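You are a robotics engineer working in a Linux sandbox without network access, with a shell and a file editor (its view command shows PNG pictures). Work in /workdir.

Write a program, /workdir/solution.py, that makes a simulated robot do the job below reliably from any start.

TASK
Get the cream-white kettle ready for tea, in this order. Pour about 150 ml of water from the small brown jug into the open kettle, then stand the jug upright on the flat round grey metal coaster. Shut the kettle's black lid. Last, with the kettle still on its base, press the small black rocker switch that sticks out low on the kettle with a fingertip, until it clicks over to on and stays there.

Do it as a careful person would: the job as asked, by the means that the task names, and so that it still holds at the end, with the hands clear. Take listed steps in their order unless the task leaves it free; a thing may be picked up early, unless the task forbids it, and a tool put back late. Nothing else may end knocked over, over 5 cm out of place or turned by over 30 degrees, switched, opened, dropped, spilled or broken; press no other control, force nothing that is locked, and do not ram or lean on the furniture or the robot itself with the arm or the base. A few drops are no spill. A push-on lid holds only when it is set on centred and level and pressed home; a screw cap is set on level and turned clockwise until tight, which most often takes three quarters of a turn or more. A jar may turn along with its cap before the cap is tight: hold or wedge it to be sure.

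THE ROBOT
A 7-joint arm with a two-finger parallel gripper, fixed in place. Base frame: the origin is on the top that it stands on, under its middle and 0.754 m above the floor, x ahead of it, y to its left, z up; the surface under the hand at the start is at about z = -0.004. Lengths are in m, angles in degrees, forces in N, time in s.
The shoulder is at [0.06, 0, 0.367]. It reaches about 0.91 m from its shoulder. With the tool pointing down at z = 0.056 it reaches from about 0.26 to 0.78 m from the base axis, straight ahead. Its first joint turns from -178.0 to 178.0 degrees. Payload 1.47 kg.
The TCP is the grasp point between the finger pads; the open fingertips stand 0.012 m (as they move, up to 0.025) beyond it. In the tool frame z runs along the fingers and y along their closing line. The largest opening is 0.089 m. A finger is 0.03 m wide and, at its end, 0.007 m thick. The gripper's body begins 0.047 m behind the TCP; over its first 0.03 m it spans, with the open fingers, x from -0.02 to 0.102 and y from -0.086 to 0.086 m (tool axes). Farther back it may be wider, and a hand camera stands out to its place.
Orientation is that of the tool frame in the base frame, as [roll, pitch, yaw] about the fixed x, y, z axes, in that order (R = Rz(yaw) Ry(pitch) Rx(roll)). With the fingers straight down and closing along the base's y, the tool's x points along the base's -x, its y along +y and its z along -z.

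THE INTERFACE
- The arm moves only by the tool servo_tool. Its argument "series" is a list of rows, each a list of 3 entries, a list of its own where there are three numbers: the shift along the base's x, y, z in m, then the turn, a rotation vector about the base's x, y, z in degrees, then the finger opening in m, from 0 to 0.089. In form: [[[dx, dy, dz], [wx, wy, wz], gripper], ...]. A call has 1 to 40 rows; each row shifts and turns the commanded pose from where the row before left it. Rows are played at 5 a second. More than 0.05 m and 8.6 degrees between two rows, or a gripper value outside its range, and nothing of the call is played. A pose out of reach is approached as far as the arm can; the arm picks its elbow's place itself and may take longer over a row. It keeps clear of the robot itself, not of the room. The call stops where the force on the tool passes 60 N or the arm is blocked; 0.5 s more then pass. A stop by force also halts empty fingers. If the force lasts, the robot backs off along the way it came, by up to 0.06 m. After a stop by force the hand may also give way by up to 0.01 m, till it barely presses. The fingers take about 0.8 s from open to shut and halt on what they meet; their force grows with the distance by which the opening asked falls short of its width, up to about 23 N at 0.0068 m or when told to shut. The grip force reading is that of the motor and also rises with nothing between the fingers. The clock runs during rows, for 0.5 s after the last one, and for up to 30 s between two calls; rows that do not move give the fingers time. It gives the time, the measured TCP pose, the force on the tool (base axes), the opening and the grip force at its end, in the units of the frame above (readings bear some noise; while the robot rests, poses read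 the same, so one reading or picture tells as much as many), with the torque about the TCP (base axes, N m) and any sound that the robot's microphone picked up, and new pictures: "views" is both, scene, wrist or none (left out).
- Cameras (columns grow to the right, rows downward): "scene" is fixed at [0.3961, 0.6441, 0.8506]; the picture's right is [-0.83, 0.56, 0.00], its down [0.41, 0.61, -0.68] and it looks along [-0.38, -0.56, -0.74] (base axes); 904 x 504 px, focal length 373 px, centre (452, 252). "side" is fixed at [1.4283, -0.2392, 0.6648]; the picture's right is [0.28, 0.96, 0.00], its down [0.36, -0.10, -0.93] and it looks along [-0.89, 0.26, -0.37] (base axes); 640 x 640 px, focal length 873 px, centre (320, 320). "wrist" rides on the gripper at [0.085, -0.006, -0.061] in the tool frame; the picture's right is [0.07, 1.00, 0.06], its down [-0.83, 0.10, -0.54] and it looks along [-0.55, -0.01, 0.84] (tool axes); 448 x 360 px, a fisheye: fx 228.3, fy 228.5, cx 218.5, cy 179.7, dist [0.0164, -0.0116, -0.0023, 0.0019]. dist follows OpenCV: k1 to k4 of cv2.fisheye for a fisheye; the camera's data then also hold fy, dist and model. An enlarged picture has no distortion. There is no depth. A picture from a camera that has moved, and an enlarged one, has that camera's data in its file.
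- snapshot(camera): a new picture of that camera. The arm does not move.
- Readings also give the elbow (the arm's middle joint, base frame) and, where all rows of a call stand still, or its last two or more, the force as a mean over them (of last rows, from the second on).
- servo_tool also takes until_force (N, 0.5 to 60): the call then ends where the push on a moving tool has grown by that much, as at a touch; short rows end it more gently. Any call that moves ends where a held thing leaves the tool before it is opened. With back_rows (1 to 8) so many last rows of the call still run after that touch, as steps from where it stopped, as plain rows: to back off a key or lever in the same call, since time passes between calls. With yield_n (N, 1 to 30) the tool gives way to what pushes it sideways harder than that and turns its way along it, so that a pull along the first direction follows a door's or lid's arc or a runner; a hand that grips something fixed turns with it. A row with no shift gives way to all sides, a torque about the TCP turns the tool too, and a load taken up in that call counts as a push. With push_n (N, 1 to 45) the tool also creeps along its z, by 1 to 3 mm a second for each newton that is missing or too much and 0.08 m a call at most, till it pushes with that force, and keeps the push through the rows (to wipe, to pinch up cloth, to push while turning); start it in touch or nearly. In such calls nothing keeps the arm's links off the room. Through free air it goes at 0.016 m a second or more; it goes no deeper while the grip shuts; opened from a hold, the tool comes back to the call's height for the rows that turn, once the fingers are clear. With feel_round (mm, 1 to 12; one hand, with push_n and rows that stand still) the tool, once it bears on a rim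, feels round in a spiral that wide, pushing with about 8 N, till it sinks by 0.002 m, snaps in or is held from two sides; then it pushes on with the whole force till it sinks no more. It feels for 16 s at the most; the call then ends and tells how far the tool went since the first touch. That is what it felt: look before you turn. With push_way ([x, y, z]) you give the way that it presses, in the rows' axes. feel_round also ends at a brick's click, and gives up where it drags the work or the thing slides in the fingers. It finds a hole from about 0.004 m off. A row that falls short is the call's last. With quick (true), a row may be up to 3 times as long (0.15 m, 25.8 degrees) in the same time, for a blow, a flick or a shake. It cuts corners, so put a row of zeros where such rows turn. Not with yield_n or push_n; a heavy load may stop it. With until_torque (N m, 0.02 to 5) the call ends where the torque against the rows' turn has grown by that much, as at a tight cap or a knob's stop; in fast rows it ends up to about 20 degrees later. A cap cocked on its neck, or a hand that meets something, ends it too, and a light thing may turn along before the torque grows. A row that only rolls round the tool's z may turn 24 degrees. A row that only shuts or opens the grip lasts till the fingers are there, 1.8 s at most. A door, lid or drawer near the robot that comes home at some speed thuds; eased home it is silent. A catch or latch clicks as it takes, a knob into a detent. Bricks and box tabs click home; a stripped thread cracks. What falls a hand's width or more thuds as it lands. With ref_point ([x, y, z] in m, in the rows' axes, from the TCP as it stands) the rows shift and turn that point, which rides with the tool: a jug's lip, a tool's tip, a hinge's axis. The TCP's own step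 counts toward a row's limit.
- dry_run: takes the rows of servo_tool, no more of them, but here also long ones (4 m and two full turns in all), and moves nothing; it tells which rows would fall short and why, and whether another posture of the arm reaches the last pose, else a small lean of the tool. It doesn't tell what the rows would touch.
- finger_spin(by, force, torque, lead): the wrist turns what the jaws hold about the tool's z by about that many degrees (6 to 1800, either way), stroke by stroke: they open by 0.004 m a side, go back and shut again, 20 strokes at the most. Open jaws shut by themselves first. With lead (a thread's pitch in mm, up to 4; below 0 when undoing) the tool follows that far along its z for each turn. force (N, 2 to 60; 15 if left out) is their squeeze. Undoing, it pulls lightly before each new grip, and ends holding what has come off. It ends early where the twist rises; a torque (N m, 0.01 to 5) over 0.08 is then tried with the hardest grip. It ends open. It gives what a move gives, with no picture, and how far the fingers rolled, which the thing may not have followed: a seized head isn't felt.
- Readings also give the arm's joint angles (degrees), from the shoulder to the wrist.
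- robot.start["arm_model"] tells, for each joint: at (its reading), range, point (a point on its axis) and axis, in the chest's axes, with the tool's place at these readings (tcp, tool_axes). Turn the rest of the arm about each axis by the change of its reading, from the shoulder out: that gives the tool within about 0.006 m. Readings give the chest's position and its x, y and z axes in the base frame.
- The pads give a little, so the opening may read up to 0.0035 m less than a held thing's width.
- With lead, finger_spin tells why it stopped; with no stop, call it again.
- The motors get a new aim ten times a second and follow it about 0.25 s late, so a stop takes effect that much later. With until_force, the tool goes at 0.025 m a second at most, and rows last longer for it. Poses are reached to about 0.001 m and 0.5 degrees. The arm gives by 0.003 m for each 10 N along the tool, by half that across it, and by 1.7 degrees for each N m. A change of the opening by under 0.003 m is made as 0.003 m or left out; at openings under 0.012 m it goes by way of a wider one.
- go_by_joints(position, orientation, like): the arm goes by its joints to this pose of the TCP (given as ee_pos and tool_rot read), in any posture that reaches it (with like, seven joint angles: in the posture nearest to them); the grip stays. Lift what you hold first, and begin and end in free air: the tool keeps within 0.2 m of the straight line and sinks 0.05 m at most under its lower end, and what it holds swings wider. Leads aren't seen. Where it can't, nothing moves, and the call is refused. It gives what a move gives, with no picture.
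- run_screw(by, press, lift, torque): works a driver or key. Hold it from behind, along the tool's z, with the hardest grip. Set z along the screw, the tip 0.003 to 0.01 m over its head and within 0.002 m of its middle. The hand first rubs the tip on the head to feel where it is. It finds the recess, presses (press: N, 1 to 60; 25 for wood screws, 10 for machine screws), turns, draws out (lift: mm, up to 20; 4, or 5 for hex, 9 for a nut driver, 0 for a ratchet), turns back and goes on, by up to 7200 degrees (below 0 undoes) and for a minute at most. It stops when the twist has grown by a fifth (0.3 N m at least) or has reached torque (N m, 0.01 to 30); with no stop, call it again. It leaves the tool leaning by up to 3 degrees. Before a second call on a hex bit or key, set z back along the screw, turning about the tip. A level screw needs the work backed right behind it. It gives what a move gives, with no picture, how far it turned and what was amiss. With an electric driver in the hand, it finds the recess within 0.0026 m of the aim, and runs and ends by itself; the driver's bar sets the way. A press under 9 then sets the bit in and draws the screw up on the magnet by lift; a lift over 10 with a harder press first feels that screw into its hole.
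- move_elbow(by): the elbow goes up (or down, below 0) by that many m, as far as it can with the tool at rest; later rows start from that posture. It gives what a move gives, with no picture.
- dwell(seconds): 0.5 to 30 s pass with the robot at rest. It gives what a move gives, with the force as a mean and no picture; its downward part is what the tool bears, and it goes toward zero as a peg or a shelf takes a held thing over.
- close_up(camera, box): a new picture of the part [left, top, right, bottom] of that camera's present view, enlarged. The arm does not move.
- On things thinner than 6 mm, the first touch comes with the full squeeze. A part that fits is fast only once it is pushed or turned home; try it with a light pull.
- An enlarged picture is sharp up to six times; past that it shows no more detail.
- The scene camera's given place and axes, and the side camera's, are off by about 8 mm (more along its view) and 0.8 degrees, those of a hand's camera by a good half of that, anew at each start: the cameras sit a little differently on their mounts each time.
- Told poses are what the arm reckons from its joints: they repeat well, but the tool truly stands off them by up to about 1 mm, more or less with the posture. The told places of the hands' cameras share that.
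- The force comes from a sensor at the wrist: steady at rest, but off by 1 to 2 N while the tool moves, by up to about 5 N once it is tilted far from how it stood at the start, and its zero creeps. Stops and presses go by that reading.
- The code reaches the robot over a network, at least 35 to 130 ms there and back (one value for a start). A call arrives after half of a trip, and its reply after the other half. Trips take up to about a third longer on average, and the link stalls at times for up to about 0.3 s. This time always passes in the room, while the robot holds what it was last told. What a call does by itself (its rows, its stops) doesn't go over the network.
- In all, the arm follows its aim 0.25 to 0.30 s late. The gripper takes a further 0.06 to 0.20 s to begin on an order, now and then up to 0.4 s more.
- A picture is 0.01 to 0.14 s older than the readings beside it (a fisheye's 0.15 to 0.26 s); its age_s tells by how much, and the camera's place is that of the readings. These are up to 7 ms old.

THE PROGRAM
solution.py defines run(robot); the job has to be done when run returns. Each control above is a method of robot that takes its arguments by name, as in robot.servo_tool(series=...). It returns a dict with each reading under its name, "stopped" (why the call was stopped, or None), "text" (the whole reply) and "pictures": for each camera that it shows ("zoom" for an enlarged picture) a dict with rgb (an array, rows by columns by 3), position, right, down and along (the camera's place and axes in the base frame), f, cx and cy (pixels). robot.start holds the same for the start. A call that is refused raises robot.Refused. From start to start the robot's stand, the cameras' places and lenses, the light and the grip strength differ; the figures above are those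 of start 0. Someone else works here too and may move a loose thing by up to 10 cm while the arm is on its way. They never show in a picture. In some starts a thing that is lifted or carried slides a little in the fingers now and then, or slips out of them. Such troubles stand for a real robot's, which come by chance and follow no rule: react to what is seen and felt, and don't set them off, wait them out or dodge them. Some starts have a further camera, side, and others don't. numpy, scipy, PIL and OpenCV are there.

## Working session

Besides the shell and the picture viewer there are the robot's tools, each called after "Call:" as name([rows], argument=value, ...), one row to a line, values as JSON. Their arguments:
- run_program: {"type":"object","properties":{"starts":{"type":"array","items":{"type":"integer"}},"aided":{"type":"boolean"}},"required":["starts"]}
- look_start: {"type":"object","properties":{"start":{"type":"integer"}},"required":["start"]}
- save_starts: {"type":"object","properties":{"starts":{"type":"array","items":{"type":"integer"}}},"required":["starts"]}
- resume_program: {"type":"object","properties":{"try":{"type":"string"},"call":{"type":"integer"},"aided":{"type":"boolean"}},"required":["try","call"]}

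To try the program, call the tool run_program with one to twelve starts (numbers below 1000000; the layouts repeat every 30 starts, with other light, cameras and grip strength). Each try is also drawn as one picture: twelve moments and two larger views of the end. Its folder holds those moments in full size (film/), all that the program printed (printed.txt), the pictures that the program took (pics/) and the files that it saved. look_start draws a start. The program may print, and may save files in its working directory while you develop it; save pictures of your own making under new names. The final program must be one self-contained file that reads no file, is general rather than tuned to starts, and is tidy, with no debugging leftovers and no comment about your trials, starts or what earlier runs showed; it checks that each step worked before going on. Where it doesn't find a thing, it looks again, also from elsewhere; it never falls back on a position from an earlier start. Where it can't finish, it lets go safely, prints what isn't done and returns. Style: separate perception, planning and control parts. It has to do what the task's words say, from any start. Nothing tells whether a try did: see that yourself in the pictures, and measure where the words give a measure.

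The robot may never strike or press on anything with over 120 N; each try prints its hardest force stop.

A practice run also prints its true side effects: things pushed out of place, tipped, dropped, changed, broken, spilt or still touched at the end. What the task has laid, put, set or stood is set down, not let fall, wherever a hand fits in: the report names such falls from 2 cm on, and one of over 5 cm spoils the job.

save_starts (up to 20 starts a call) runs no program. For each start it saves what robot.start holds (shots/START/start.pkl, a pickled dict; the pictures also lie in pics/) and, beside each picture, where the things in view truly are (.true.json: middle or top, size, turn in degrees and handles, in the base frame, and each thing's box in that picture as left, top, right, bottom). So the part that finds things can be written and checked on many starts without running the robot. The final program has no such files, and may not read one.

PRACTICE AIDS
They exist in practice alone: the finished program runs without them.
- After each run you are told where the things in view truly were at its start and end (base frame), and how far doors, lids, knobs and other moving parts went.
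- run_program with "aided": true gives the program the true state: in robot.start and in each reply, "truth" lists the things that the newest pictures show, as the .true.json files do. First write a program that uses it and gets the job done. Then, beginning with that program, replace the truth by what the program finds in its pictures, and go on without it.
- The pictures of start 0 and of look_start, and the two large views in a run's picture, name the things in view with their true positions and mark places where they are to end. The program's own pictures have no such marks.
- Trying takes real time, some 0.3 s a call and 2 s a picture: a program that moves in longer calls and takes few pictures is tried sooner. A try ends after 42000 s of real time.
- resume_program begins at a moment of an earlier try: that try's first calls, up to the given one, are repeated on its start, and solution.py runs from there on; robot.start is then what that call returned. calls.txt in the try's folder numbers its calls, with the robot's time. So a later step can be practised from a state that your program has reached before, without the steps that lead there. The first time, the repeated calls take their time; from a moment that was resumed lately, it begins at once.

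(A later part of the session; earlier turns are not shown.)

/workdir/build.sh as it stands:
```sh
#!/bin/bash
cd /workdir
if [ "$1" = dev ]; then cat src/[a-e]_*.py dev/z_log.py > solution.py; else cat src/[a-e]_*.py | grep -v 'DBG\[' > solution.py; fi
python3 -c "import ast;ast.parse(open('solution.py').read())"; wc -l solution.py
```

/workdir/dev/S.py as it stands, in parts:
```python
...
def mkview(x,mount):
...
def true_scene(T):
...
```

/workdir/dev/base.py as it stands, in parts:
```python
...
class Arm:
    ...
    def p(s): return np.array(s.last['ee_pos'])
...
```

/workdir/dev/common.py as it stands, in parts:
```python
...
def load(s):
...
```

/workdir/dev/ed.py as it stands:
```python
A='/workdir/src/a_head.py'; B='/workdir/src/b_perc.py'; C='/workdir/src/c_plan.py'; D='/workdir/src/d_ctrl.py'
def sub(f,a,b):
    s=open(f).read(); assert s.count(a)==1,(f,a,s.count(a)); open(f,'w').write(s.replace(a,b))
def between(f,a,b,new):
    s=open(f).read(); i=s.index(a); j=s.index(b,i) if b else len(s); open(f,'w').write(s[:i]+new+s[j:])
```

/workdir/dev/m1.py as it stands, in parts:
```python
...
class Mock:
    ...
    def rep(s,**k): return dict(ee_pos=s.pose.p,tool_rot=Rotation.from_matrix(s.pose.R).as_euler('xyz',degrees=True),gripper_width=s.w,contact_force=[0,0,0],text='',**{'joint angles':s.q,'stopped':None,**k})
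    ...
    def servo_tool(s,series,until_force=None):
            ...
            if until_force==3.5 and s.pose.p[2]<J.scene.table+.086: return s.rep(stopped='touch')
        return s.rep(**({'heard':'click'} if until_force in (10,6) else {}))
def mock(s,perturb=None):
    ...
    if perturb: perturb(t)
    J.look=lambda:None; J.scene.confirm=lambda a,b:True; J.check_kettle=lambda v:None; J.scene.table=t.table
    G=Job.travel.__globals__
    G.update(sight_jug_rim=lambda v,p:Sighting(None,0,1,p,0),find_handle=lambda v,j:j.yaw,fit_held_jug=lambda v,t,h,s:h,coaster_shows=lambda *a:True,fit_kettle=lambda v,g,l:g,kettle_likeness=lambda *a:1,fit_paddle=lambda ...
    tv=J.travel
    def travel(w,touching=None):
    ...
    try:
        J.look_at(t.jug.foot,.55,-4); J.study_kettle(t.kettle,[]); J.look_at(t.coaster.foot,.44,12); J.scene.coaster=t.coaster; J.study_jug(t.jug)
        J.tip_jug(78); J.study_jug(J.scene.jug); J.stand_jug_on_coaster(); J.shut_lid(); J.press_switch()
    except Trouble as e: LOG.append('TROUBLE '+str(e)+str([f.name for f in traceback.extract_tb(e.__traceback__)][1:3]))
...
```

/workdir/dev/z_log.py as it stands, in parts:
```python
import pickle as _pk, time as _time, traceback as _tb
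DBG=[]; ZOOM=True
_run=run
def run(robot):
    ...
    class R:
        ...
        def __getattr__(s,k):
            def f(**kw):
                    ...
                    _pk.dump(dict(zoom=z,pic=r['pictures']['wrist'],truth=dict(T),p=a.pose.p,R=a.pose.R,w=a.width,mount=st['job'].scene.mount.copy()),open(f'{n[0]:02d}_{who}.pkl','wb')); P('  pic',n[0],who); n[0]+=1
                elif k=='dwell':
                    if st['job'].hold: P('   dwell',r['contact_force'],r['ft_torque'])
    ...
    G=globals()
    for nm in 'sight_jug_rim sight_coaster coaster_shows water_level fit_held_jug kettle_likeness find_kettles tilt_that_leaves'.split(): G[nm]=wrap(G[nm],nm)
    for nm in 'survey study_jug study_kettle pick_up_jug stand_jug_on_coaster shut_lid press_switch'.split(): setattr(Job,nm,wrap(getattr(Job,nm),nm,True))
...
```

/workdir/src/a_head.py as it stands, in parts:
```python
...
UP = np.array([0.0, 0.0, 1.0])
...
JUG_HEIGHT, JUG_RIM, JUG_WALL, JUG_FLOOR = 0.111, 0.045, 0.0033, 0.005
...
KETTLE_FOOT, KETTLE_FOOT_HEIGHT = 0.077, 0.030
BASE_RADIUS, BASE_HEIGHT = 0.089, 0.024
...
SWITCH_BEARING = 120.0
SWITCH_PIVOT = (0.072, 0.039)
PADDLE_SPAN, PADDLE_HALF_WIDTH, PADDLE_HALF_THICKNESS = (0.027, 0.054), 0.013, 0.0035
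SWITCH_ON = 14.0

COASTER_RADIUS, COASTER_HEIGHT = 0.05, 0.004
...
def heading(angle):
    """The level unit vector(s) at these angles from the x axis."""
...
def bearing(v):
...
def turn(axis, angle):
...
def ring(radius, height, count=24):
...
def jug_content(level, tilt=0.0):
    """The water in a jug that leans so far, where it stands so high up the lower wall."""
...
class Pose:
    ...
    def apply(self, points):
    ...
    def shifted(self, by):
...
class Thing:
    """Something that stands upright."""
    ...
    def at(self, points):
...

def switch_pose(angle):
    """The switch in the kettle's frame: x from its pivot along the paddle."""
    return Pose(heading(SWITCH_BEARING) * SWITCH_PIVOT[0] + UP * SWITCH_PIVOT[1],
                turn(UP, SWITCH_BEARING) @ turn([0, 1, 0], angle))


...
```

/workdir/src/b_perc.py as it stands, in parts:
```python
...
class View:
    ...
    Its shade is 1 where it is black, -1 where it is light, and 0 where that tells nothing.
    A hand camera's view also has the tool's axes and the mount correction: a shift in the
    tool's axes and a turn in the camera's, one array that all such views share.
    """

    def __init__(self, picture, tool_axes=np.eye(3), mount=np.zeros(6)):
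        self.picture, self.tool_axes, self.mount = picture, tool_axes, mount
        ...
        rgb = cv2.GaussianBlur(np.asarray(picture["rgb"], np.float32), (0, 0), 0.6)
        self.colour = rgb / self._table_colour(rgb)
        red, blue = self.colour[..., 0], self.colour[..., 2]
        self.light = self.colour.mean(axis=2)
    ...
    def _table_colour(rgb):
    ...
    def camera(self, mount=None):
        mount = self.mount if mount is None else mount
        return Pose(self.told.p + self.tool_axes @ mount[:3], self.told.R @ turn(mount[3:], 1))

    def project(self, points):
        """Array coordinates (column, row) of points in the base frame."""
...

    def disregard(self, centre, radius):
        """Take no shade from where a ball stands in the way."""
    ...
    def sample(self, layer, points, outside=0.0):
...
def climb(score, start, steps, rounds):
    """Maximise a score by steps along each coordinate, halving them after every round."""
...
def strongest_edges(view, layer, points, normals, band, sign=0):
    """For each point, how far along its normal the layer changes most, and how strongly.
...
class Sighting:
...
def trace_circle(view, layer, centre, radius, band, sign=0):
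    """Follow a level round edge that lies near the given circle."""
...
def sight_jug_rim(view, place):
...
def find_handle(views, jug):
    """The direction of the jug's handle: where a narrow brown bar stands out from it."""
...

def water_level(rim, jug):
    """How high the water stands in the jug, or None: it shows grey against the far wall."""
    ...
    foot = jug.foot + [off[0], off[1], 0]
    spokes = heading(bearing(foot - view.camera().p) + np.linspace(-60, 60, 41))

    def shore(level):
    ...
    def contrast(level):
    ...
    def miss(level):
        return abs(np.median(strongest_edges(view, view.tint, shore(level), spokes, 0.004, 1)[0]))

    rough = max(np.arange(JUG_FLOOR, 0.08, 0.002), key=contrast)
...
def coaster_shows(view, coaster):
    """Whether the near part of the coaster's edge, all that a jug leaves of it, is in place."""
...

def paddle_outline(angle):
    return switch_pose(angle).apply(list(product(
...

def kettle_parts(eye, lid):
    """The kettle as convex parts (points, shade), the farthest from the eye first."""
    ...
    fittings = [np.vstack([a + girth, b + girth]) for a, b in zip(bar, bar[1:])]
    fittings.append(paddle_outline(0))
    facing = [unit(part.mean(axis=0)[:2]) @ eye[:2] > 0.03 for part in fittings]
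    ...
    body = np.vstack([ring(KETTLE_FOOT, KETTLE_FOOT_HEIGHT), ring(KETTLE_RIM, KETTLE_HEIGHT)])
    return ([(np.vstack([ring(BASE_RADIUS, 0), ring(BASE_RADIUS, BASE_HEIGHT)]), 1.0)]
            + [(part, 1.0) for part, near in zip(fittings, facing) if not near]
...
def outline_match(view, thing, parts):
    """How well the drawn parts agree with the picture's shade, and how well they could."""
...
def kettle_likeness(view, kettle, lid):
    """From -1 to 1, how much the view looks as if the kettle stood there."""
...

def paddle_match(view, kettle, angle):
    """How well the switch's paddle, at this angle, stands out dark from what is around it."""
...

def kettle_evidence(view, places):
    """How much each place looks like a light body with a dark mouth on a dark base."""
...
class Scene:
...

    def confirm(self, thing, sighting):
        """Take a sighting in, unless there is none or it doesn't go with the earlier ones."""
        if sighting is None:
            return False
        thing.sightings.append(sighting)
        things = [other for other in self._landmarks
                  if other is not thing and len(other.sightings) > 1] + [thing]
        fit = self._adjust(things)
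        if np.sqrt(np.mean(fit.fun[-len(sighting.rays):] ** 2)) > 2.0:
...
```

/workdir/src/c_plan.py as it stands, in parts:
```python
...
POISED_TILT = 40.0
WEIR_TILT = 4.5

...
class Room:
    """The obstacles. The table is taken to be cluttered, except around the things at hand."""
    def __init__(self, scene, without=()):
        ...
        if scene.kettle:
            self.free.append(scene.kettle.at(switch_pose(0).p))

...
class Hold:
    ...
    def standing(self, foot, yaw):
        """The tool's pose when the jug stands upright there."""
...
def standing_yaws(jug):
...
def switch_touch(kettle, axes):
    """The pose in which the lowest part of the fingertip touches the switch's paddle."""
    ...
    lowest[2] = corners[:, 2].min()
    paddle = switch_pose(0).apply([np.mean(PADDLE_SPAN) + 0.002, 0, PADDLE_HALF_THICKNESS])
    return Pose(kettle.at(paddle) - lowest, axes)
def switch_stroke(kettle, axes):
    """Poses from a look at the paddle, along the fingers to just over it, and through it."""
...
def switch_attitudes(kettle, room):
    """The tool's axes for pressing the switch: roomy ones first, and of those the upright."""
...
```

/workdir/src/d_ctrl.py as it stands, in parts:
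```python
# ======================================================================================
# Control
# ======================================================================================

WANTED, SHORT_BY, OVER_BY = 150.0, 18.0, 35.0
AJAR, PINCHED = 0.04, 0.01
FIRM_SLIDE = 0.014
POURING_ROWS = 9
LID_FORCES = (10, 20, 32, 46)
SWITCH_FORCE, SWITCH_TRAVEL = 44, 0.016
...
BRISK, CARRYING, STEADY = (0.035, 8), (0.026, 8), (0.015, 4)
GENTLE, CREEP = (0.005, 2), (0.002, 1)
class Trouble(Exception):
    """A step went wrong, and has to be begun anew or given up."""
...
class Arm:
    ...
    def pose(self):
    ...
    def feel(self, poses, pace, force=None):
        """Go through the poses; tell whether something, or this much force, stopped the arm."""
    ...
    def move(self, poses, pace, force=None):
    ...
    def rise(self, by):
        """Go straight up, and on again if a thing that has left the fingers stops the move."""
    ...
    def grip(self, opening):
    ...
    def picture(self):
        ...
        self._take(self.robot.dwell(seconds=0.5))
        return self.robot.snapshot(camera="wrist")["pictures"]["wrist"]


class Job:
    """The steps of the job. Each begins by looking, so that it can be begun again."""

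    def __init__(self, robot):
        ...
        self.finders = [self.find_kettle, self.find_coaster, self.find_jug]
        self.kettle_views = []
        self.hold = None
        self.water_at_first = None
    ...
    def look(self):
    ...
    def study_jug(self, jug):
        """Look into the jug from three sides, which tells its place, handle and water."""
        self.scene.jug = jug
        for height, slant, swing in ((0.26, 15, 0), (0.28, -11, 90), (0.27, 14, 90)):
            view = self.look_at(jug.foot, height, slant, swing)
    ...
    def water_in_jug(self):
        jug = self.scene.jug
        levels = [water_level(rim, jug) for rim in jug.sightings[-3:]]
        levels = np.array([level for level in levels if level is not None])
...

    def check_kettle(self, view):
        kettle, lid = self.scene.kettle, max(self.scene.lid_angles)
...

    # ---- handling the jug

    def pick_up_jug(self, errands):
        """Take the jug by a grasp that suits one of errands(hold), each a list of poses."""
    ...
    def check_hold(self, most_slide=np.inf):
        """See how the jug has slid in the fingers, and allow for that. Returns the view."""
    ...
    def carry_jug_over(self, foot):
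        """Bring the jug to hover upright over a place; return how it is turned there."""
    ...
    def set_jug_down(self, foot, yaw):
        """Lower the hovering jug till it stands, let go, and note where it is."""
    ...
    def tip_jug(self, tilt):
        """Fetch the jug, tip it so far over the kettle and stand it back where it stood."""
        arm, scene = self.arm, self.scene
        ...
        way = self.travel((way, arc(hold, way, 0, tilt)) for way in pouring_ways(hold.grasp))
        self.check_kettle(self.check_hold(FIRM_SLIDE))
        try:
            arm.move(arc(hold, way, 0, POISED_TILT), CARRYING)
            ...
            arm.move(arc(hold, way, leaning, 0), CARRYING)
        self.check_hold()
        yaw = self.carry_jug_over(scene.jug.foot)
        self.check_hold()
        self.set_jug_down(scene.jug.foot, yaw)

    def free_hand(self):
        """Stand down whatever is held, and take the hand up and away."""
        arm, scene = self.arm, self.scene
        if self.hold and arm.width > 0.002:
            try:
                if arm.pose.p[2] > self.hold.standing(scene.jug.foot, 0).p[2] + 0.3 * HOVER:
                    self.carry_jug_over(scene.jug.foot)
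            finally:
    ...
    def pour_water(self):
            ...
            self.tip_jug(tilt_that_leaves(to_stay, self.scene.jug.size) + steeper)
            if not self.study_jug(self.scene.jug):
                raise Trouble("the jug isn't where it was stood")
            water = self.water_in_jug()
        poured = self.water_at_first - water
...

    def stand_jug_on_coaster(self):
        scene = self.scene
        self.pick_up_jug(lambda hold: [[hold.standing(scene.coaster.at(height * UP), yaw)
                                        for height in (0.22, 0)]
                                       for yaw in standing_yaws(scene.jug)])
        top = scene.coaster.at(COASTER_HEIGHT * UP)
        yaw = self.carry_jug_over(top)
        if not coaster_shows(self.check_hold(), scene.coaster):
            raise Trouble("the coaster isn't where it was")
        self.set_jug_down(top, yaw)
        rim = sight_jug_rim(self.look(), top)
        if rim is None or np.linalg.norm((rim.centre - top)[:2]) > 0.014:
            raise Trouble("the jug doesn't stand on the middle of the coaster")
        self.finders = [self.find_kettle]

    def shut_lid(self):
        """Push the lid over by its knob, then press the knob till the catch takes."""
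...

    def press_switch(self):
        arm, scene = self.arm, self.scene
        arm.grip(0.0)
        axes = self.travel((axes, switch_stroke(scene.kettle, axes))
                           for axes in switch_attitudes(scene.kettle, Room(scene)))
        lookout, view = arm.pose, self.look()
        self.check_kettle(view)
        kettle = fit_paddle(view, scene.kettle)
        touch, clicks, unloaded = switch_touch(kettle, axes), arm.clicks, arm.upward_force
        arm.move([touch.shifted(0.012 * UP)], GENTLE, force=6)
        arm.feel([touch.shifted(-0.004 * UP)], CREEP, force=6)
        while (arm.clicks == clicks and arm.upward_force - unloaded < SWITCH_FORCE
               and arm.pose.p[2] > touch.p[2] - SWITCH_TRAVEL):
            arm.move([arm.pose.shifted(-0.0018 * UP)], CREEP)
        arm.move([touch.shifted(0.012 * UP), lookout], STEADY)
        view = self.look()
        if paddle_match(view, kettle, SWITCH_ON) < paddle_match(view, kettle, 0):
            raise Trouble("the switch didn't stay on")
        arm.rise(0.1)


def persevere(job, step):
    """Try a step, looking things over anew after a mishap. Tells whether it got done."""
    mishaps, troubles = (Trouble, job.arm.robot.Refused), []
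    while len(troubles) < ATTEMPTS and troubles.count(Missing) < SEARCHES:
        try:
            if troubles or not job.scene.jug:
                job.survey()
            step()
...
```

View /workdir/dev/v.png

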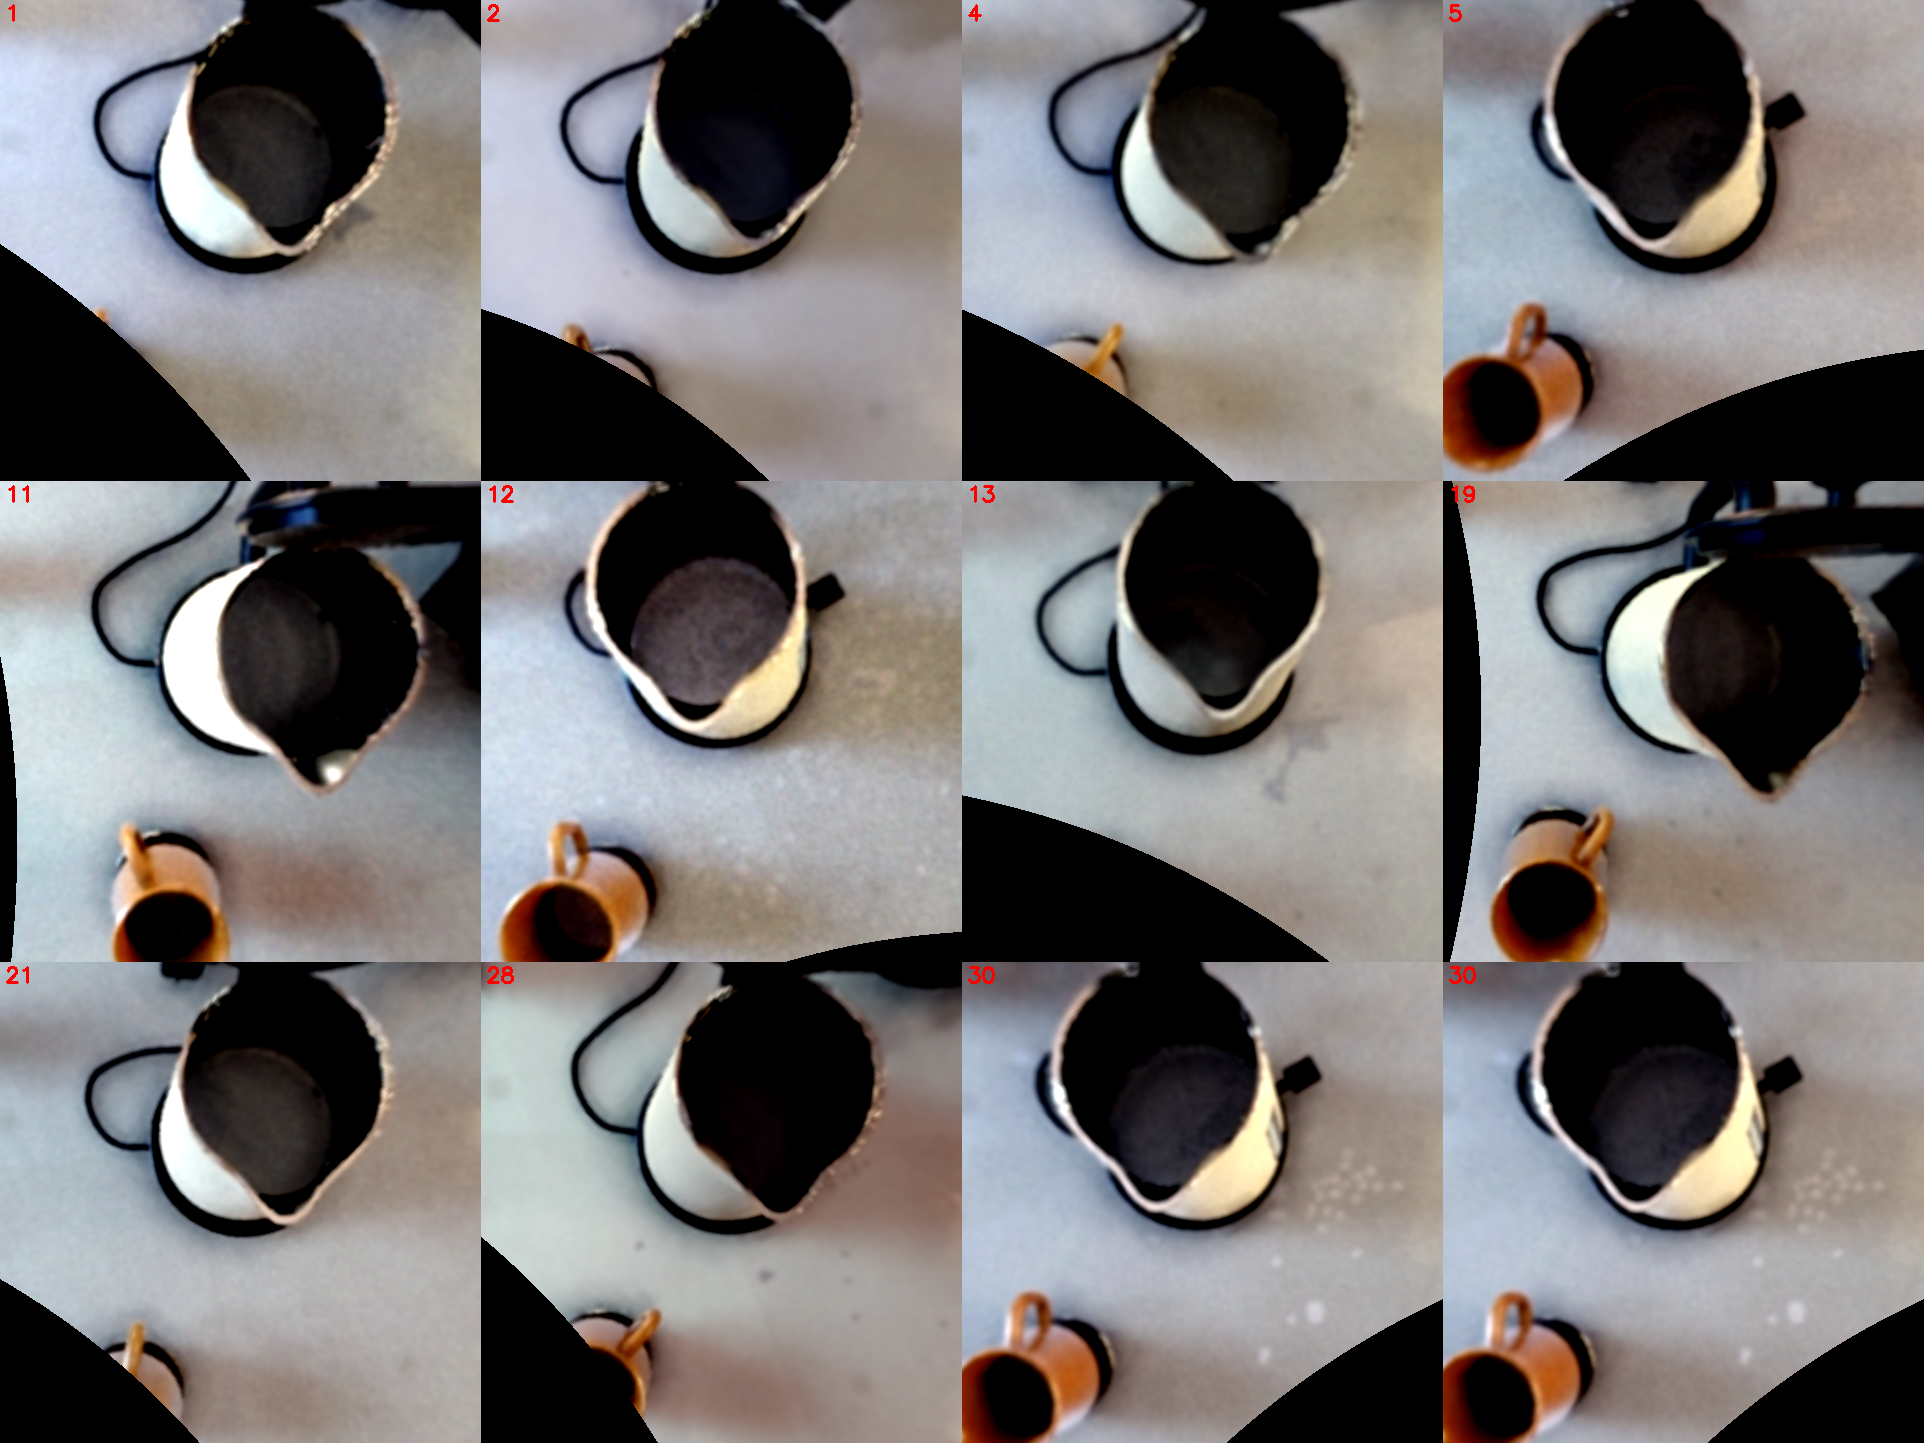

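```bash
cd /workdir/dev && rm -rf src_v2 && cp -r ../src src_v2 && python3 - <<'E'
from ed import *
# --- perception
sub(A,'''PADDLE_SPAN, PADDLE_HALF_WIDTH, PADDLE_HALF_THICKNESS = (0.027, 0.054), 0.013, 0.0035
SWITCH_ON = 14.0
''','''SWITCH_STEM = ((0.004, 0.027), (-0.005, 0.005), (-0.003, 0.003))
SWITCH_PADDLE = ((0.027, 0.054), (-0.013, 0.013), (-0.0035, 0.0035))
''')
sub(A,'''def switch_pose(angle):
    """The switch in the kettle's frame: x from its pivot along the paddle."""
    return Pose(heading(SWITCH_BEARING) * SWITCH_PIVOT[0] + UP * SWITCH_PIVOT[1],
                turn(UP, SWITCH_BEARING) @ turn([0, 1, 0], angle))
''','''def switch_pose():
    """The switch, while off, in the kettle's frame: x from its pivot along the paddle."""
    return Pose(heading(SWITCH_BEARING) * SWITCH_PIVOT[0] + UP * SWITCH_PIVOT[1],
                turn(UP, SWITCH_BEARING))
''')
between(B,'def paddle_outline','def kettle_parts','''def base_outline():
    return np.vstack([ring(BASE_RADIUS, 0), ring(BASE_RADIUS, BASE_HEIGHT)])


def switch_outline(part):
    return switch_pose().apply(list(product(*part)))


''')
sub(B,'fittings.append(paddle_outline(0))','fittings.append(switch_outline(SWITCH_PADDLE))')
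sub(B,'([(np.vstack([ring(BASE_RADIUS, 0), ring(BASE_RADIUS, BASE_HEIGHT)]), 1.0)]','([(base_outline(), 1.0)]')
between(B,'def paddle_match','def kettle_evidence','''def fit_switch(view, kettle):
    """Move the kettle by the little that brings its base and switch to where a close view has them."""
    body = np.vstack([ring(KETTLE_FOOT, KETTLE_FOOT_HEIGHT), ring(KETTLE_FOOT - 0.004, 0.08)])
    parts = [(base_outline(), 1.0), (body, 0.0),
             (switch_outline(SWITCH_STEM), 1.0), (switch_outline(SWITCH_PADDLE), 1.0)]
    spread = np.array([0.003, 0.003, 3.0])

    def moved(by):
        return Thing(kettle.at([by[0], by[1], 0]), kettle.yaw + by[2])

    def match(by):
        return outline_match(view, moved(by), parts)[0] - 10 * np.sum((by / spread) ** 2)

    return moved(climb(match, np.zeros(3), spread, 3))


def base_shows(view, kettle):
    """Whether the near part of the kettle's base is in place, dark between table and kettle."""
    spokes = heading(bearing(view.camera().p - kettle.foot) + np.linspace(-55, 55, 30))

    def light(radius, height):
        return view.sample(view.light, kettle.foot + radius * spokes + height * UP)

    base = np.min([light(BASE_RADIUS + off, BASE_HEIGHT) for off in np.linspace(-0.012, 0.008, 11)], 0)
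    around = np.minimum(light(BASE_RADIUS + 0.018, 0), light(KETTLE_FOOT - 0.012, 0.065))
    DBG[:] = [np.mean(base < 0.6 * around)]
    return np.mean(base < 0.6 * around) > 0.58


''')
sub(B,'''        return abs(np.median(strongest_edges(view, view.tint, shore(level), spokes, 0.004, 1)[0]))
''','''        offsets = strongest_edges(view, view.tint, shore(level), spokes, 0.004, 1)[0]
        return abs(np.median(offsets) - SHORE_BLUR)
''')
sub(B,'''# ======================================================================================

class View:''','''# ======================================================================================

# The water's grey seems to reach this far beyond its shore.
SHORE_BLUR = 0.0005


class View:''')
# --- planning
sub(C,'switch_pose(0).p','switch_pose().p')
sub(C,'switch_pose(0).apply([np.mean(PADDLE_SPAN) + 0.002, 0, PADDLE_HALF_THICKNESS])','switch_pose().apply([np.mean(SWITCH_PADDLE[0]) + 0.002, 0, max(SWITCH_PADDLE[2])])')
sub(C,'WEIR_TILT = 4.5','WEIR_TILT = 5.4')
# --- control
sub(D,'WANTED, SHORT_BY, OVER_BY = 150.0, 18.0, 35.0','WANTED, SHORT_BY, OVER_BY = 150.0, 22.0, 35.0')
between(D,'    def check_kettle','    # ---- handling the jug','')
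sub(D,'''        """Fetch the jug, tip it so far over the kettle and stand it back where it stood."""''','''        """Fetch the jug, tip it so far over the kettle and bring it upright again."""''')
sub(D,'''        self.check_kettle(self.check_hold(FIRM_SLIDE))
''','''        if not base_shows(self.check_hold(FIRM_SLIDE), scene.kettle):
            raise Trouble("the kettle isn't where it was")
''')
sub(D,'''        self.check_hold()
        yaw = self.carry_jug_over(scene.jug.foot)
        self.check_hold()
        self.set_jug_down(scene.jug.foot, yaw)
''','''        self.check_hold()

    def put_jug_on_coaster(self):
        """Stand the held jug on the coaster, and look into it there."""
        scene, top = self.scene, self.scene.coaster.at(COASTER_HEIGHT * UP)
        yaw = self.carry_jug_over(top)
        if not coaster_shows(self.check_hold(), scene.coaster):
            raise Trouble("the coaster isn't where it was")
        self.set_jug_down(top, yaw)
        if not self.study_jug(scene.jug):
            raise Trouble("the jug isn't where it was stood")
''')
sub(D,'''            if not self.study_jug(self.scene.jug):
                raise Trouble("the jug isn't where it was stood")
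            water =''','''            self.put_jug_on_coaster()
            water =''')
between(D,'    def stand_jug_on_coaster','    def shut_lid','''    def stand_jug_on_coaster(self):
        """A pour ends with the jug on the coaster; after a mishap, it has to be taken there."""
        scene = self.scene
        if scene.jug_to_coaster() > CENTRED:
            self.pick_up_jug(lambda hold: [[hold.standing(scene.coaster.at(height * UP), yaw)
                                            for height in (0.22, 0)]
                                           for yaw in standing_yaws(scene.jug)])
            self.put_jug_on_coaster()
        if scene.jug_to_coaster() > CENTRED:
            raise Trouble("the jug doesn't stand on the middle of the coaster")
        self.finders = [self.find_kettle]

''')
sub(D,'FIRM_SLIDE = 0.014\n','FIRM_SLIDE = 0.014\nCENTRED = 0.013\n')
sub(B,'''    def confirm(self, thing, sighting):''','''    def jug_to_coaster(self):
        return np.linalg.norm((self.jug.foot - self.coaster.foot)[:2])

    def confirm(self, thing, sighting):''')
between(D,'    def press_switch','def persevere','''    def press_switch(self):
        """Press the paddle bit by bit till it clicks. If it stays on, it can't click again."""
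        arm, scene = self.arm, self.scene
        arm.grip(0.0)
        axes = self.travel((axes, switch_stroke(scene.kettle, axes))
                           for axes in switch_attitudes(scene.kettle, Room(scene)))
        lookout, view = arm.pose, self.look()
        if kettle_likeness(view, scene.kettle, 0) < 0.1:
            raise Trouble("the kettle isn't where it was")
        touch = switch_touch(fit_switch(view, scene.kettle), axes)
        over, clicks, unloaded = touch.shifted(0.012 * UP), arm.clicks, arm.upward_force
        arm.move([over], GENTLE, force=6)
        arm.feel([touch.shifted(-0.004 * UP)], CREEP, force=6)
        while (arm.clicks == clicks and arm.upward_force - unloaded < SWITCH_FORCE
               and arm.pose.p[2] > touch.p[2] - SWITCH_TRAVEL):
            arm.move([arm.pose.shifted(-0.0018 * UP)], CREEP)
        pressed, clicked = arm.pose, arm.clicks > clicks
        arm.move([over], GENTLE)
        clicks = arm.clicks
        arm.feel([pressed], CREEP, force=6)
        gave_way = arm.pose.p[2] < pressed.p[2] + 0.004
        arm.move([over, lookout], STEADY)
        if not (clicked and gave_way) or arm.clicks > clicks:
            raise Trouble("the switch didn't click over and stay on")
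        arm.rise(0.1)


''')
L='z_log.py'
sub(L,"coaster_shows water_level","coaster_shows base_shows water_level")
sub('m1.py',"fit_paddle=lambda v,k:k,paddle_match=lambda v,k,a:a","fit_switch=lambda v,k:k,base_shows=lambda *a:True")
sub('m1.py',"J.study_jug(J.scene.jug); J.stand","J.put_jug_on_coaster(); J.stand")
sub('m1.py',"        return s.rep(**({'heard':'click'} if until_force in (10,6) else {}))","        s.n6=getattr(s,'n6',0)+(until_force==6)\n        return s.rep(**({'heard':'click'} if until_force==10 or (until_force==6 and s.n6==3) else {}))")
E
cat > q8.py <<'E'
from S import *
for s in (1,2,3,4,5,11,12,13,19,21,28,30):
  fs=sorted(glob.glob(f'../runs/011_start{s}/*study_jug.pkl'))[:6 if s==3 else 9]; o=[]
  mount=pickle.load(open(sorted(glob.glob(f'../runs/011_start{s}/*check_hold.pkl'))[-1],'rb'))['mount']
  for i in range(0,len(fs),3):
    xs=[pickle.load(open(f,'rb')) for f in fs[i:i+3]]; jug=true_scene(xs[-1]['truth']).jug; jug.size=.993
    lv=np.array([water_level(sight_jug_rim(mkview(x,mount),jug.foot),jug) for x in xs]); o.append(f'{lv*1e3} {jug_content(lv.mean())*.993**3:.0f}')
  print(s,*o)
E
python3 q8.py; (timeout 550 python3 m1.py $(seq 0 2 29) > /tmp/m_a.txt &  timeout 550 python3 m1.py $(seq 1 2 29) > /tmp/m_b.txt; wait); sort -n /tmp/m_a.txt /tmp/m_b.txt
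```

```text
1 [45.8 42.7 47.2] 217 [45.2 43.8 47. ] 217 [20.  19.5 20.8] 69
2 [49.2 45.  50.2] 233 [25.5 24.8 26. ] 97
3 [54.  52.3 56.5] 268 [54. 53. 56.] 268
4 [50.5 48.5 52.5] 247 [28.2 28.5 29.5] 116
5 [49.7 47.  51. ] 240 [27.5 27.  28.5] 110
11 [52.5 51.  54. ] 258 [32.  32.2 32.8] 138 [28.8 28.8 28.8] 116
12 [47.  47.7 50.2] 235 [25.5 25.5 25.2] 97
13 [52.2 48.8 53.3] 252 [27.8 27.3 28. ] 110
19 [50.5 49.5 52. ] 248 [29.5 29.3 29.5] 121
21 [52.  49.  53.3] 252 [52.  49.5 53.5] 254 [29.8 29.3 30.5] 123
28 [50.8 46.8 53.3] 246 [27.8 27.3 28.5] 111
30 [51.2 48.8 53. ] 250 [31.2 30.8 31.8] 131 [27.5 26.8 28.2] 110
0 408 1s swing v v v v v v g60,-1 -90 y0 v v v v 0 sw lean18 way-0 yaw0 q[ 25   6  27 148 -31  39 -38]
1 429 1s v v v v v v g60,-1 -90 y0 v v v v 0 swing sw lean34 way-40 yaw-134 q[ 19 -37 -76 171 -82  71  76]
2 424 1s swing v v v v v v g60,-1 -90 y-30 v v v v 0 sw lean34 way-70 yaw16 q[-94  11  66 154 -35  57 -91]
3 425 2s swing v v v v v v swing g95,-1 -90 y0 v v v v 0 swing sw lean26 way-40 yaw-13 q[-17 -13 -46 166 -62  41 -62]
4 447 2s v v v v v v g60,-1 -90 y-30 v v v v 0 sw lean18 way-30 yaw1 q[ 21 -29 -49 176 -71  40 -80]
5 424 1s v v v v v v g60,-1 -90 y0 v v v v 0 sw lean18 way0 yaw0 q[ 52   6   2 147 -29  37 -45]
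6 427 1s v v v v v v g60,-1 -90 y0 v v v v 0 sw lean18 way0 yaw0 q[ 24  -1  16 158 -34  32 -46]
7 432 1s v v v v v v g60,-1 -90 y0 v v v v 0 sw lean18 way0 yaw0 q[ 28  -1  18 156 -32  34 -47]
8 399 1s swing v v v v v v g60,-1 -90 y0 v v v v 0 sw lean18 way0 yaw0 q[ 21   6  28 150 -36  36 -43]
9 419 1s v v v v v v g60,-1 -90 y0 v v v v 0 sw lean18 way0 yaw0 q[ 40   6  38 150 -39  36 -45]
10 430 1s v v v v v v g60,-1 -90 y0 v v v v 0 sw lean18 way0 yaw0 q[ 27   5  28 150 -34  36 -45]
11 424 1s swing v v v v v v g60,-1 -90 y-30 v v v v 0 swing sw lean50 way50 yaw116 q[-110    8    3  158   36   60  -44]
12 423 1s swing v v v v v v g60,-1 -90 y0 v v v v 0 sw lean18 way0 yaw-0 q[ 24   1  23 155 -33  34 -44]
13 415 1s swing v v v v v v g60,-1 -90 y0 v v v v 0 swing sw lean18 way-20 yaw1 q[  9 -24 -47 173 -60  41 -57]
14 417 1s swing v v v v v v g60,-1 -90 y0 v v v v 0 sw lean18 way0 yaw0 q[ 34   6  20 148 -33  37 -45]
15 412 1s swing v v v v v v g60,-1 -90 y0 v v v v 0 sw lean18 way-0 yaw-0 q[ 29   8  27 145 -31  40 -36]
16 416 1s swing v v v v v v g60,-1 -90 y0 v v v v 0 sw lean18 way-0 yaw0 q[ 23   8  24 146 -33  39 -40]
17 432 1s v v v v v v g60,-1 -90 y0 v v v v 0 sw lean18 way0 yaw0 q[ 31  -1  10 156 -34  33 -50]
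18 423 1s v v v v v v g60,-1 -90 y0 v v v v 0 sw lean18 way0 yaw0 q[ 13   8  38 148 -37  38 -41]
19 444 3s v v v v v v swing g130,-1 -90 y0 v v v v 0 swing sw lean50 way50 yaw116 q[-103   11    3  155   34   61  -44]
20 429 1s v v v v v v g60,-1 -90 y0 v v v v 0 sw lean18 way0 yaw0 q[ 49   2  30 154 -37  32 -51]
21 438 2s v v v v v v swing g60,-1 -90 y-30 v v v v 0 sw lean26 way-40 yaw3 q[ 56 -35 -68 172 -73  63 -60]
22 420 1s swing v v v v v v g60,-1 -90 y0 v v v v 0 sw lean18 way0 yaw0 q[ 23  -2  25 158 -32  33 -47]
23 420 1s v v v v v v g60,-1 -90 y0 v v v v 0 sw lean18 way0 yaw0 q[ 54   8  -8 146 -28  36 -47]
24 420 1s swing v v v v v v g60,-1 -90 y0 v v v v 0 sw lean18 way0 yaw0 q[ 24  -2  17 157 -34  32 -51]
25 430 1s v v v v v v g60,-1 -90 y0 v v v v 0 sw lean18 way0 yaw0 q[ 25   3  25 151 -34  35 -46]
26 411 2s swing v v v v v v swing g60,-1 -90 y0 LIM swing v v v swing v swing 0 swing sw lean50 way70 yaw-7 q[-95  14   1 150  27  64  80]
27 424 1s v v v v v v g60,-1 -90 y0 v v v v 0 sw lean18 way0 yaw0 q[ 53   4  27 152 -37  34 -46]
28 450 4s v v v v v v swing g130,-1 -90 y-90 v v v v 0 swing sw lean34 way-50 yaw-10 q[ -1 -15   0 176 -51  44 -62]
29 420 1s v v v v v v g60,-1 -90 y0 v v v v 0 sw lean18 way0 yaw0 q[ 70   1 -21 155 -32  33 -46]
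```

```bash
cd /workdir/dev && python3 - <<'E'
from ed import *
sub(B,'''# The water's grey seems to reach this far beyond its shore.
SHORE_BLUR = 0.0005


''','')
sub(B,'''    A hand camera's view also has the tool's axes and the mount correction: a shift in the
    tool's axes and a turn in the camera's, one array that all such views share.
''','''    A hand camera's view also has the tool's axes and the mount correction: a shift and a
    turn in those axes, one array that all such views share.
''')
sub(B,"mount=np.zeros(6)):","mount=np.zeros(6), white=None):")
sub(B,"        self.colour = rgb / self._table_colour(rgb)\n","        self.white = self._table_colour(rgb) if white is None else white\n        self.colour = rgb / self.white\n")
sub(B,'''        return Pose(self.told.p + self.tool_axes @ mount[:3], self.told.R @ turn(mount[3:], 1))
''','''        shift, twist = mount.reshape(2, 3) @ self.tool_axes.T
        return Pose(self.told.p + shift, turn(twist, 1) @ self.told.R)

    def enlarged(self, picture):
        return View(picture, self.tool_axes, self.mount, self.white)
''')
sub(B,'''    def disregard(self''','''    def box(self, points):
        """The part of the picture that holds these points: left, top, right, bottom."""
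        pixels = np.clip(self.project(points), 0, self.light.shape[::-1]).astype(int)
        return pixels.min(axis=0).tolist() + pixels.max(axis=0).tolist()

    def disregard(self''')
between(B,'def water_level','    spokes = heading(bearing(foot','''def water_level(view, jug):
    """How high the water stands in the jug, or None: it shows grey against the far wall."""
    rim = trace_circle(view, view.warmth, jug.at(JUG_HEIGHT * UP), JUG_RIM * jug.size, 0.006, -1)
    foot = np.r_[rim.centre[:2], jug.foot[2]]
''')
sub(B,'''        offsets = strongest_edges(view, view.tint, shore(level), spokes, 0.004, 1)[0]
        return abs(np.median(offsets) - SHORE_BLUR)
''','''        return abs(np.median(strongest_edges(view, view.tint, shore(level), spokes, 0.004, 1)[0]))
''')
sub(D,'''["pictures"]["wrist"]
''','''["pictures"]["wrist"]

    def close_up(self, box):
        return self.robot.close_up(camera="wrist", box=box)["pictures"]["zoom"]
''')
sub(D,"        self.kettle_views = []\n","        self.kettle_views, self.water_views = [], []\n")
sub(D,"        self.scene.jug = jug\n","        self.scene.jug, self.water_views = jug, []\n")
sub(D,'''                return False
        jug.yaw = find_handle([rim.view for rim in jug.sightings], jug)
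        return True''','''                return False
            mouth = view.box(jug.at(ring(1.3 * JUG_RIM, JUG_HEIGHT)))
            self.water_views.append(view.enlarged(self.arm.close_up(mouth)))
        jug.yaw = find_handle([rim.view for rim in jug.sightings], jug)
        return True''')
sub(D,"[water_level(rim, jug) for rim in jug.sightings[-3:]]","[water_level(view, jug) for view in self.water_views]")
sub('m1.py',"J.look=lambda:None;","from unittest.mock import MagicMock; J.look=lambda:MagicMock(); J.arm.close_up=lambda b:None;")
sub('q8.py',"water_level(sight_jug_rim(mkview(x,mount),jug.foot),jug)","water_level(mkview(x,old(x,mount)).enlarged(x['zoom']),jug)")
open('S.py','a').write('''def old(x,m):
    p=x['pic']; return np.r_[m[:3],x['R'].T@np.column_stack([p[k] for k in("right","down","along")])@m[3:]]
''')
E
python3 q8.py; sed -n '/^def water_level/,/^def trace_held/p' ../src/b_perc.py
```

```text
1 [45.  45.  45.8] 217 [45.  47.  45.8] 220 [20.  19.3 20.2] 67
2 [48.8 51.  50.2] 245 [25.2 25.  25.2] 96
3 [54.  54.  54.2] 267 [54.  54.  54.5] 268
4 [49.5 49.8 50.2] 243 [27.5 27.8 27.8] 110
5 [48.7 51.  49.2] 242 [26.8 26.5 27.5] 106
11 [53. 55. 53.] 265 [32.  32.  31.8] 135 [28.2 28.3 28.2] 114
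12 [46.8 49.  46.8] 230 [24.8 25.  24.2] 93
13 [52.  55.  52.2] 262 [27.3 27.  27. ] 107
19 [50.2 51.8 50.2] 249 [39.  29.3 29. ] 138
21 [52.3 53.  52.8] 260 [52.5 53.  52.8] 260 [29.8 29.5 29.8] 122
28 [50.8 53.  51. ] 254 [27.5 27.5 27.8] 110
30 [50.8 53.  52.2] 255 [30.5 30.5 30.8] 128 [27.  26.8 27.2] 106
def water_level(view, jug):
    """How high the water stands in the jug, or None: it shows grey against the far wall."""
    rim = trace_circle(view, view.warmth, jug.at(JUG_HEIGHT * UP), JUG_RIM * jug.size, 0.006, -1)
    foot = np.r_[rim.centre[:2], jug.foot[2]]
    spokes = heading(bearing(foot - view.camera().p) + np.linspace(-60, 60, 41))

    def shore(level):
        return foot + jug.size * (spokes * (jug_radius(level) - JUG_WALL) + UP * level)

    def contrast(level):
        return np.median(view.sample(view.tint, shore(level) + 0.002 * spokes)
                         - view.sample(view.tint, shore(level) - 0.003 * spokes))

    def miss(level):
        return abs(np.median(strongest_edges(view, view.tint, shore(level), spokes, 0.004, 1)[0]))

    rough = max(np.arange(JUG_FLOOR, 0.08, 0.002), key=contrast)
    if contrast(rough) < 0.08:
        return None
    return float(min(rough + np.linspace(-0.008, 0.008, 65), key=miss))


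def trace_held_jug(view, tool, held, size):
```

```bash
cd /workdir/dev && python3 - <<'E'
from ed import *
sub(B,"shore(level) + 0.002 * spokes","shore(level) + 0.0012 * spokes")
sub(B,"shore(level) - 0.003 * spokes","shore(level) - 0.0012 * spokes")
sub(B,'''    rough = max(np.arange(JUG_FLOOR, 0.08, 0.002), key=contrast)
    if contrast(rough) < 0.08:''','''    rough = max(np.arange(JUG_FLOOR, 0.08, 0.001), key=contrast)
    DBG[:] = [rough, contrast(rough), max(contrast(l) for l in np.arange(.005, .08, .001) if abs(l - rough) > .008)]
    if contrast(rough) < 0.05:''')
sub(B,"np.linspace(-0.008, 0.008, 65)","np.linspace(-0.006, 0.006, 49)")
sub(D,"(0.28, -11, 90)","(0.28, -14, 90)")
s=open('q8.py').read().replace("lv=np.array([water_level(mkview(x,old(x,mount)).enlarged(x['zoom']),jug) for x in xs])","r=np.array([[water_level(mkview(x,old(x,mount)).enlarged(x['zoom']),jug),*DBG] for x in xs]); lv=r[:,0]; o.append(f'c{r[:,2].min():.2f} 2nd{(r[:,3]/r[:,2]).max():.2f}')")
open('q8.py','w').write(s)
E
python3 q8.py; (timeout 550 python3 m1.py $(seq 0 2 29) > /tmp/m_a.txt &  timeout 550 python3 m1.py $(seq 1 2 29) > /tmp/m_b.txt; wait); sort -n /tmp/m_a.txt /tmp/m_b.txt | cut -c1-100 | grep -v "v v v v v v g60,-1 -90 y0 v v v v 0 sw lean18"
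```

```text
1 c0.31 2nd0.13 [45.  44.8 45.8] 216 c0.31 2nd0.19 [45.  44.8 45.8] 216 c0.29 2nd0.05 [20.  19.2 20.2] 67
2 c0.46 2nd0.21 [48.7 49.  50.2] 240 c0.36 2nd0.10 [25.2 25.  25.2] 96
3 c0.37 2nd0.18 [54.  54.  54.2] 267 c0.37 2nd0.20 [54.  54.  54.5] 268
4 c0.44 2nd0.22 [49.5 49.7 50.2] 243 c0.29 2nd0.27 [27.5 27.8 27.8] 110
5 c0.36 2nd0.46 [48.8 48.7 49.2] 238 c0.30 2nd0.09 [26.8 26.5 27.5] 106
11 c0.35 2nd0.22 [53.  53.8 53. ] 263 c0.29 2nd0.13 [32.  32.  31.8] 135 c0.30 2nd0.11 [28.2 28.2 28.2] 114
12 c0.41 2nd0.19 [46.8 48.5 46.8] 229 c0.36 2nd0.06 [24.8 25.  24.2] 93
13 c0.37 2nd0.23 [52.  52.5 52.2] 257 c0.33 2nd0.07 [27.2 27.  27. ] 107
19 c0.36 2nd0.37 [50.2 51.8 50.2] 249 c0.30 2nd0.11 [29.2 29.2 29. ] 119
21 c0.45 2nd0.16 [52.2 52.  52.8] 258 c0.44 2nd0.13 [52.5 52.2 52.8] 258 c0.38 2nd0.09 [29.8 29.5 29.8] 122
28 c0.46 2nd0.37 [50.8 50.2 51. ] 248 c0.37 2nd0.15 [27.5 27.5 27.8] 110
30 c0.40 2nd0.24 [50.8 52.  52.2] 254 c0.35 2nd0.08 [30.5 30.5 30.8] 128 c0.35 2nd0.09 [27.  26.8 27.2] 106
1 431 1s v v v v v v g60,-1 -90 y0 v v v v 0 swing sw lean34 way-40 yaw-134 q[ 19 -37 -76 171 -82  7
2 426 1s swing v v v v v v g60,-1 -90 y-30 v v v v 0 sw lean34 way-70 yaw16 q[-94  11  65 154 -34  5
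3 427 2s swing v v v v v v swing g95,-1 -90 y0 v v v v 0 swing sw lean26 way-40 yaw-13 q[-17 -13 -46
4 449 2s v v v v v v g60,-1 -90 y-30 v v v v 0 sw lean18 way-30 yaw1 q[ 22 -29 -50 176 -72  41 -80]
11 431 1s swing v v v v v v g60,-1 -90 y-30 v v v v 0 swing sw lean50 way50 yaw116 q[-110    8    3 
13 417 1s swing v v v v v v g60,-1 -90 y0 v v v v 0 swing sw lean18 way-20 yaw1 q[  9 -24 -47 173 -6
19 451 3s v v v v v v swing g130,-1 -90 y0 v v v v 0 swing sw lean50 way50 yaw116 q[-103   11    3  
21 440 2s v v v v v v swing g60,-1 -90 y-30 v v v v 0 sw lean26 way-40 yaw3 q[ 56 -36 -68 172 -73  6
26 418 2s swing v v v v v v swing g60,-1 -90 y0 LIM swing v v v swing v swing 0 swing sw lean50 way7
28 432 1s v v v v v v g60,-1 -90 y-30 v v v v 0 sw lean34 way-50 yaw-10 q[ 41 -20 -46 174 -63  54 -5
```

```bash
cd /workdir/dev && python3 - <<'E'
from ed import *
sub(B,"if contrast(rough) < 0.05:","if contrast(rough) < 0.1:")
sub('z_log.py',"ZOOM=True","ZOOM=False")
sub('z_log.py',"                elif k=='dwell':","                elif k=='close_up': _pk.dump(r['pictures']['zoom'],open(f'{n[0]-1:02d}_zoom.pk','wb'))\n                elif k=='dwell':")
E
cd ..; ./build.sh dev
```

```text
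1478 solution.py
```

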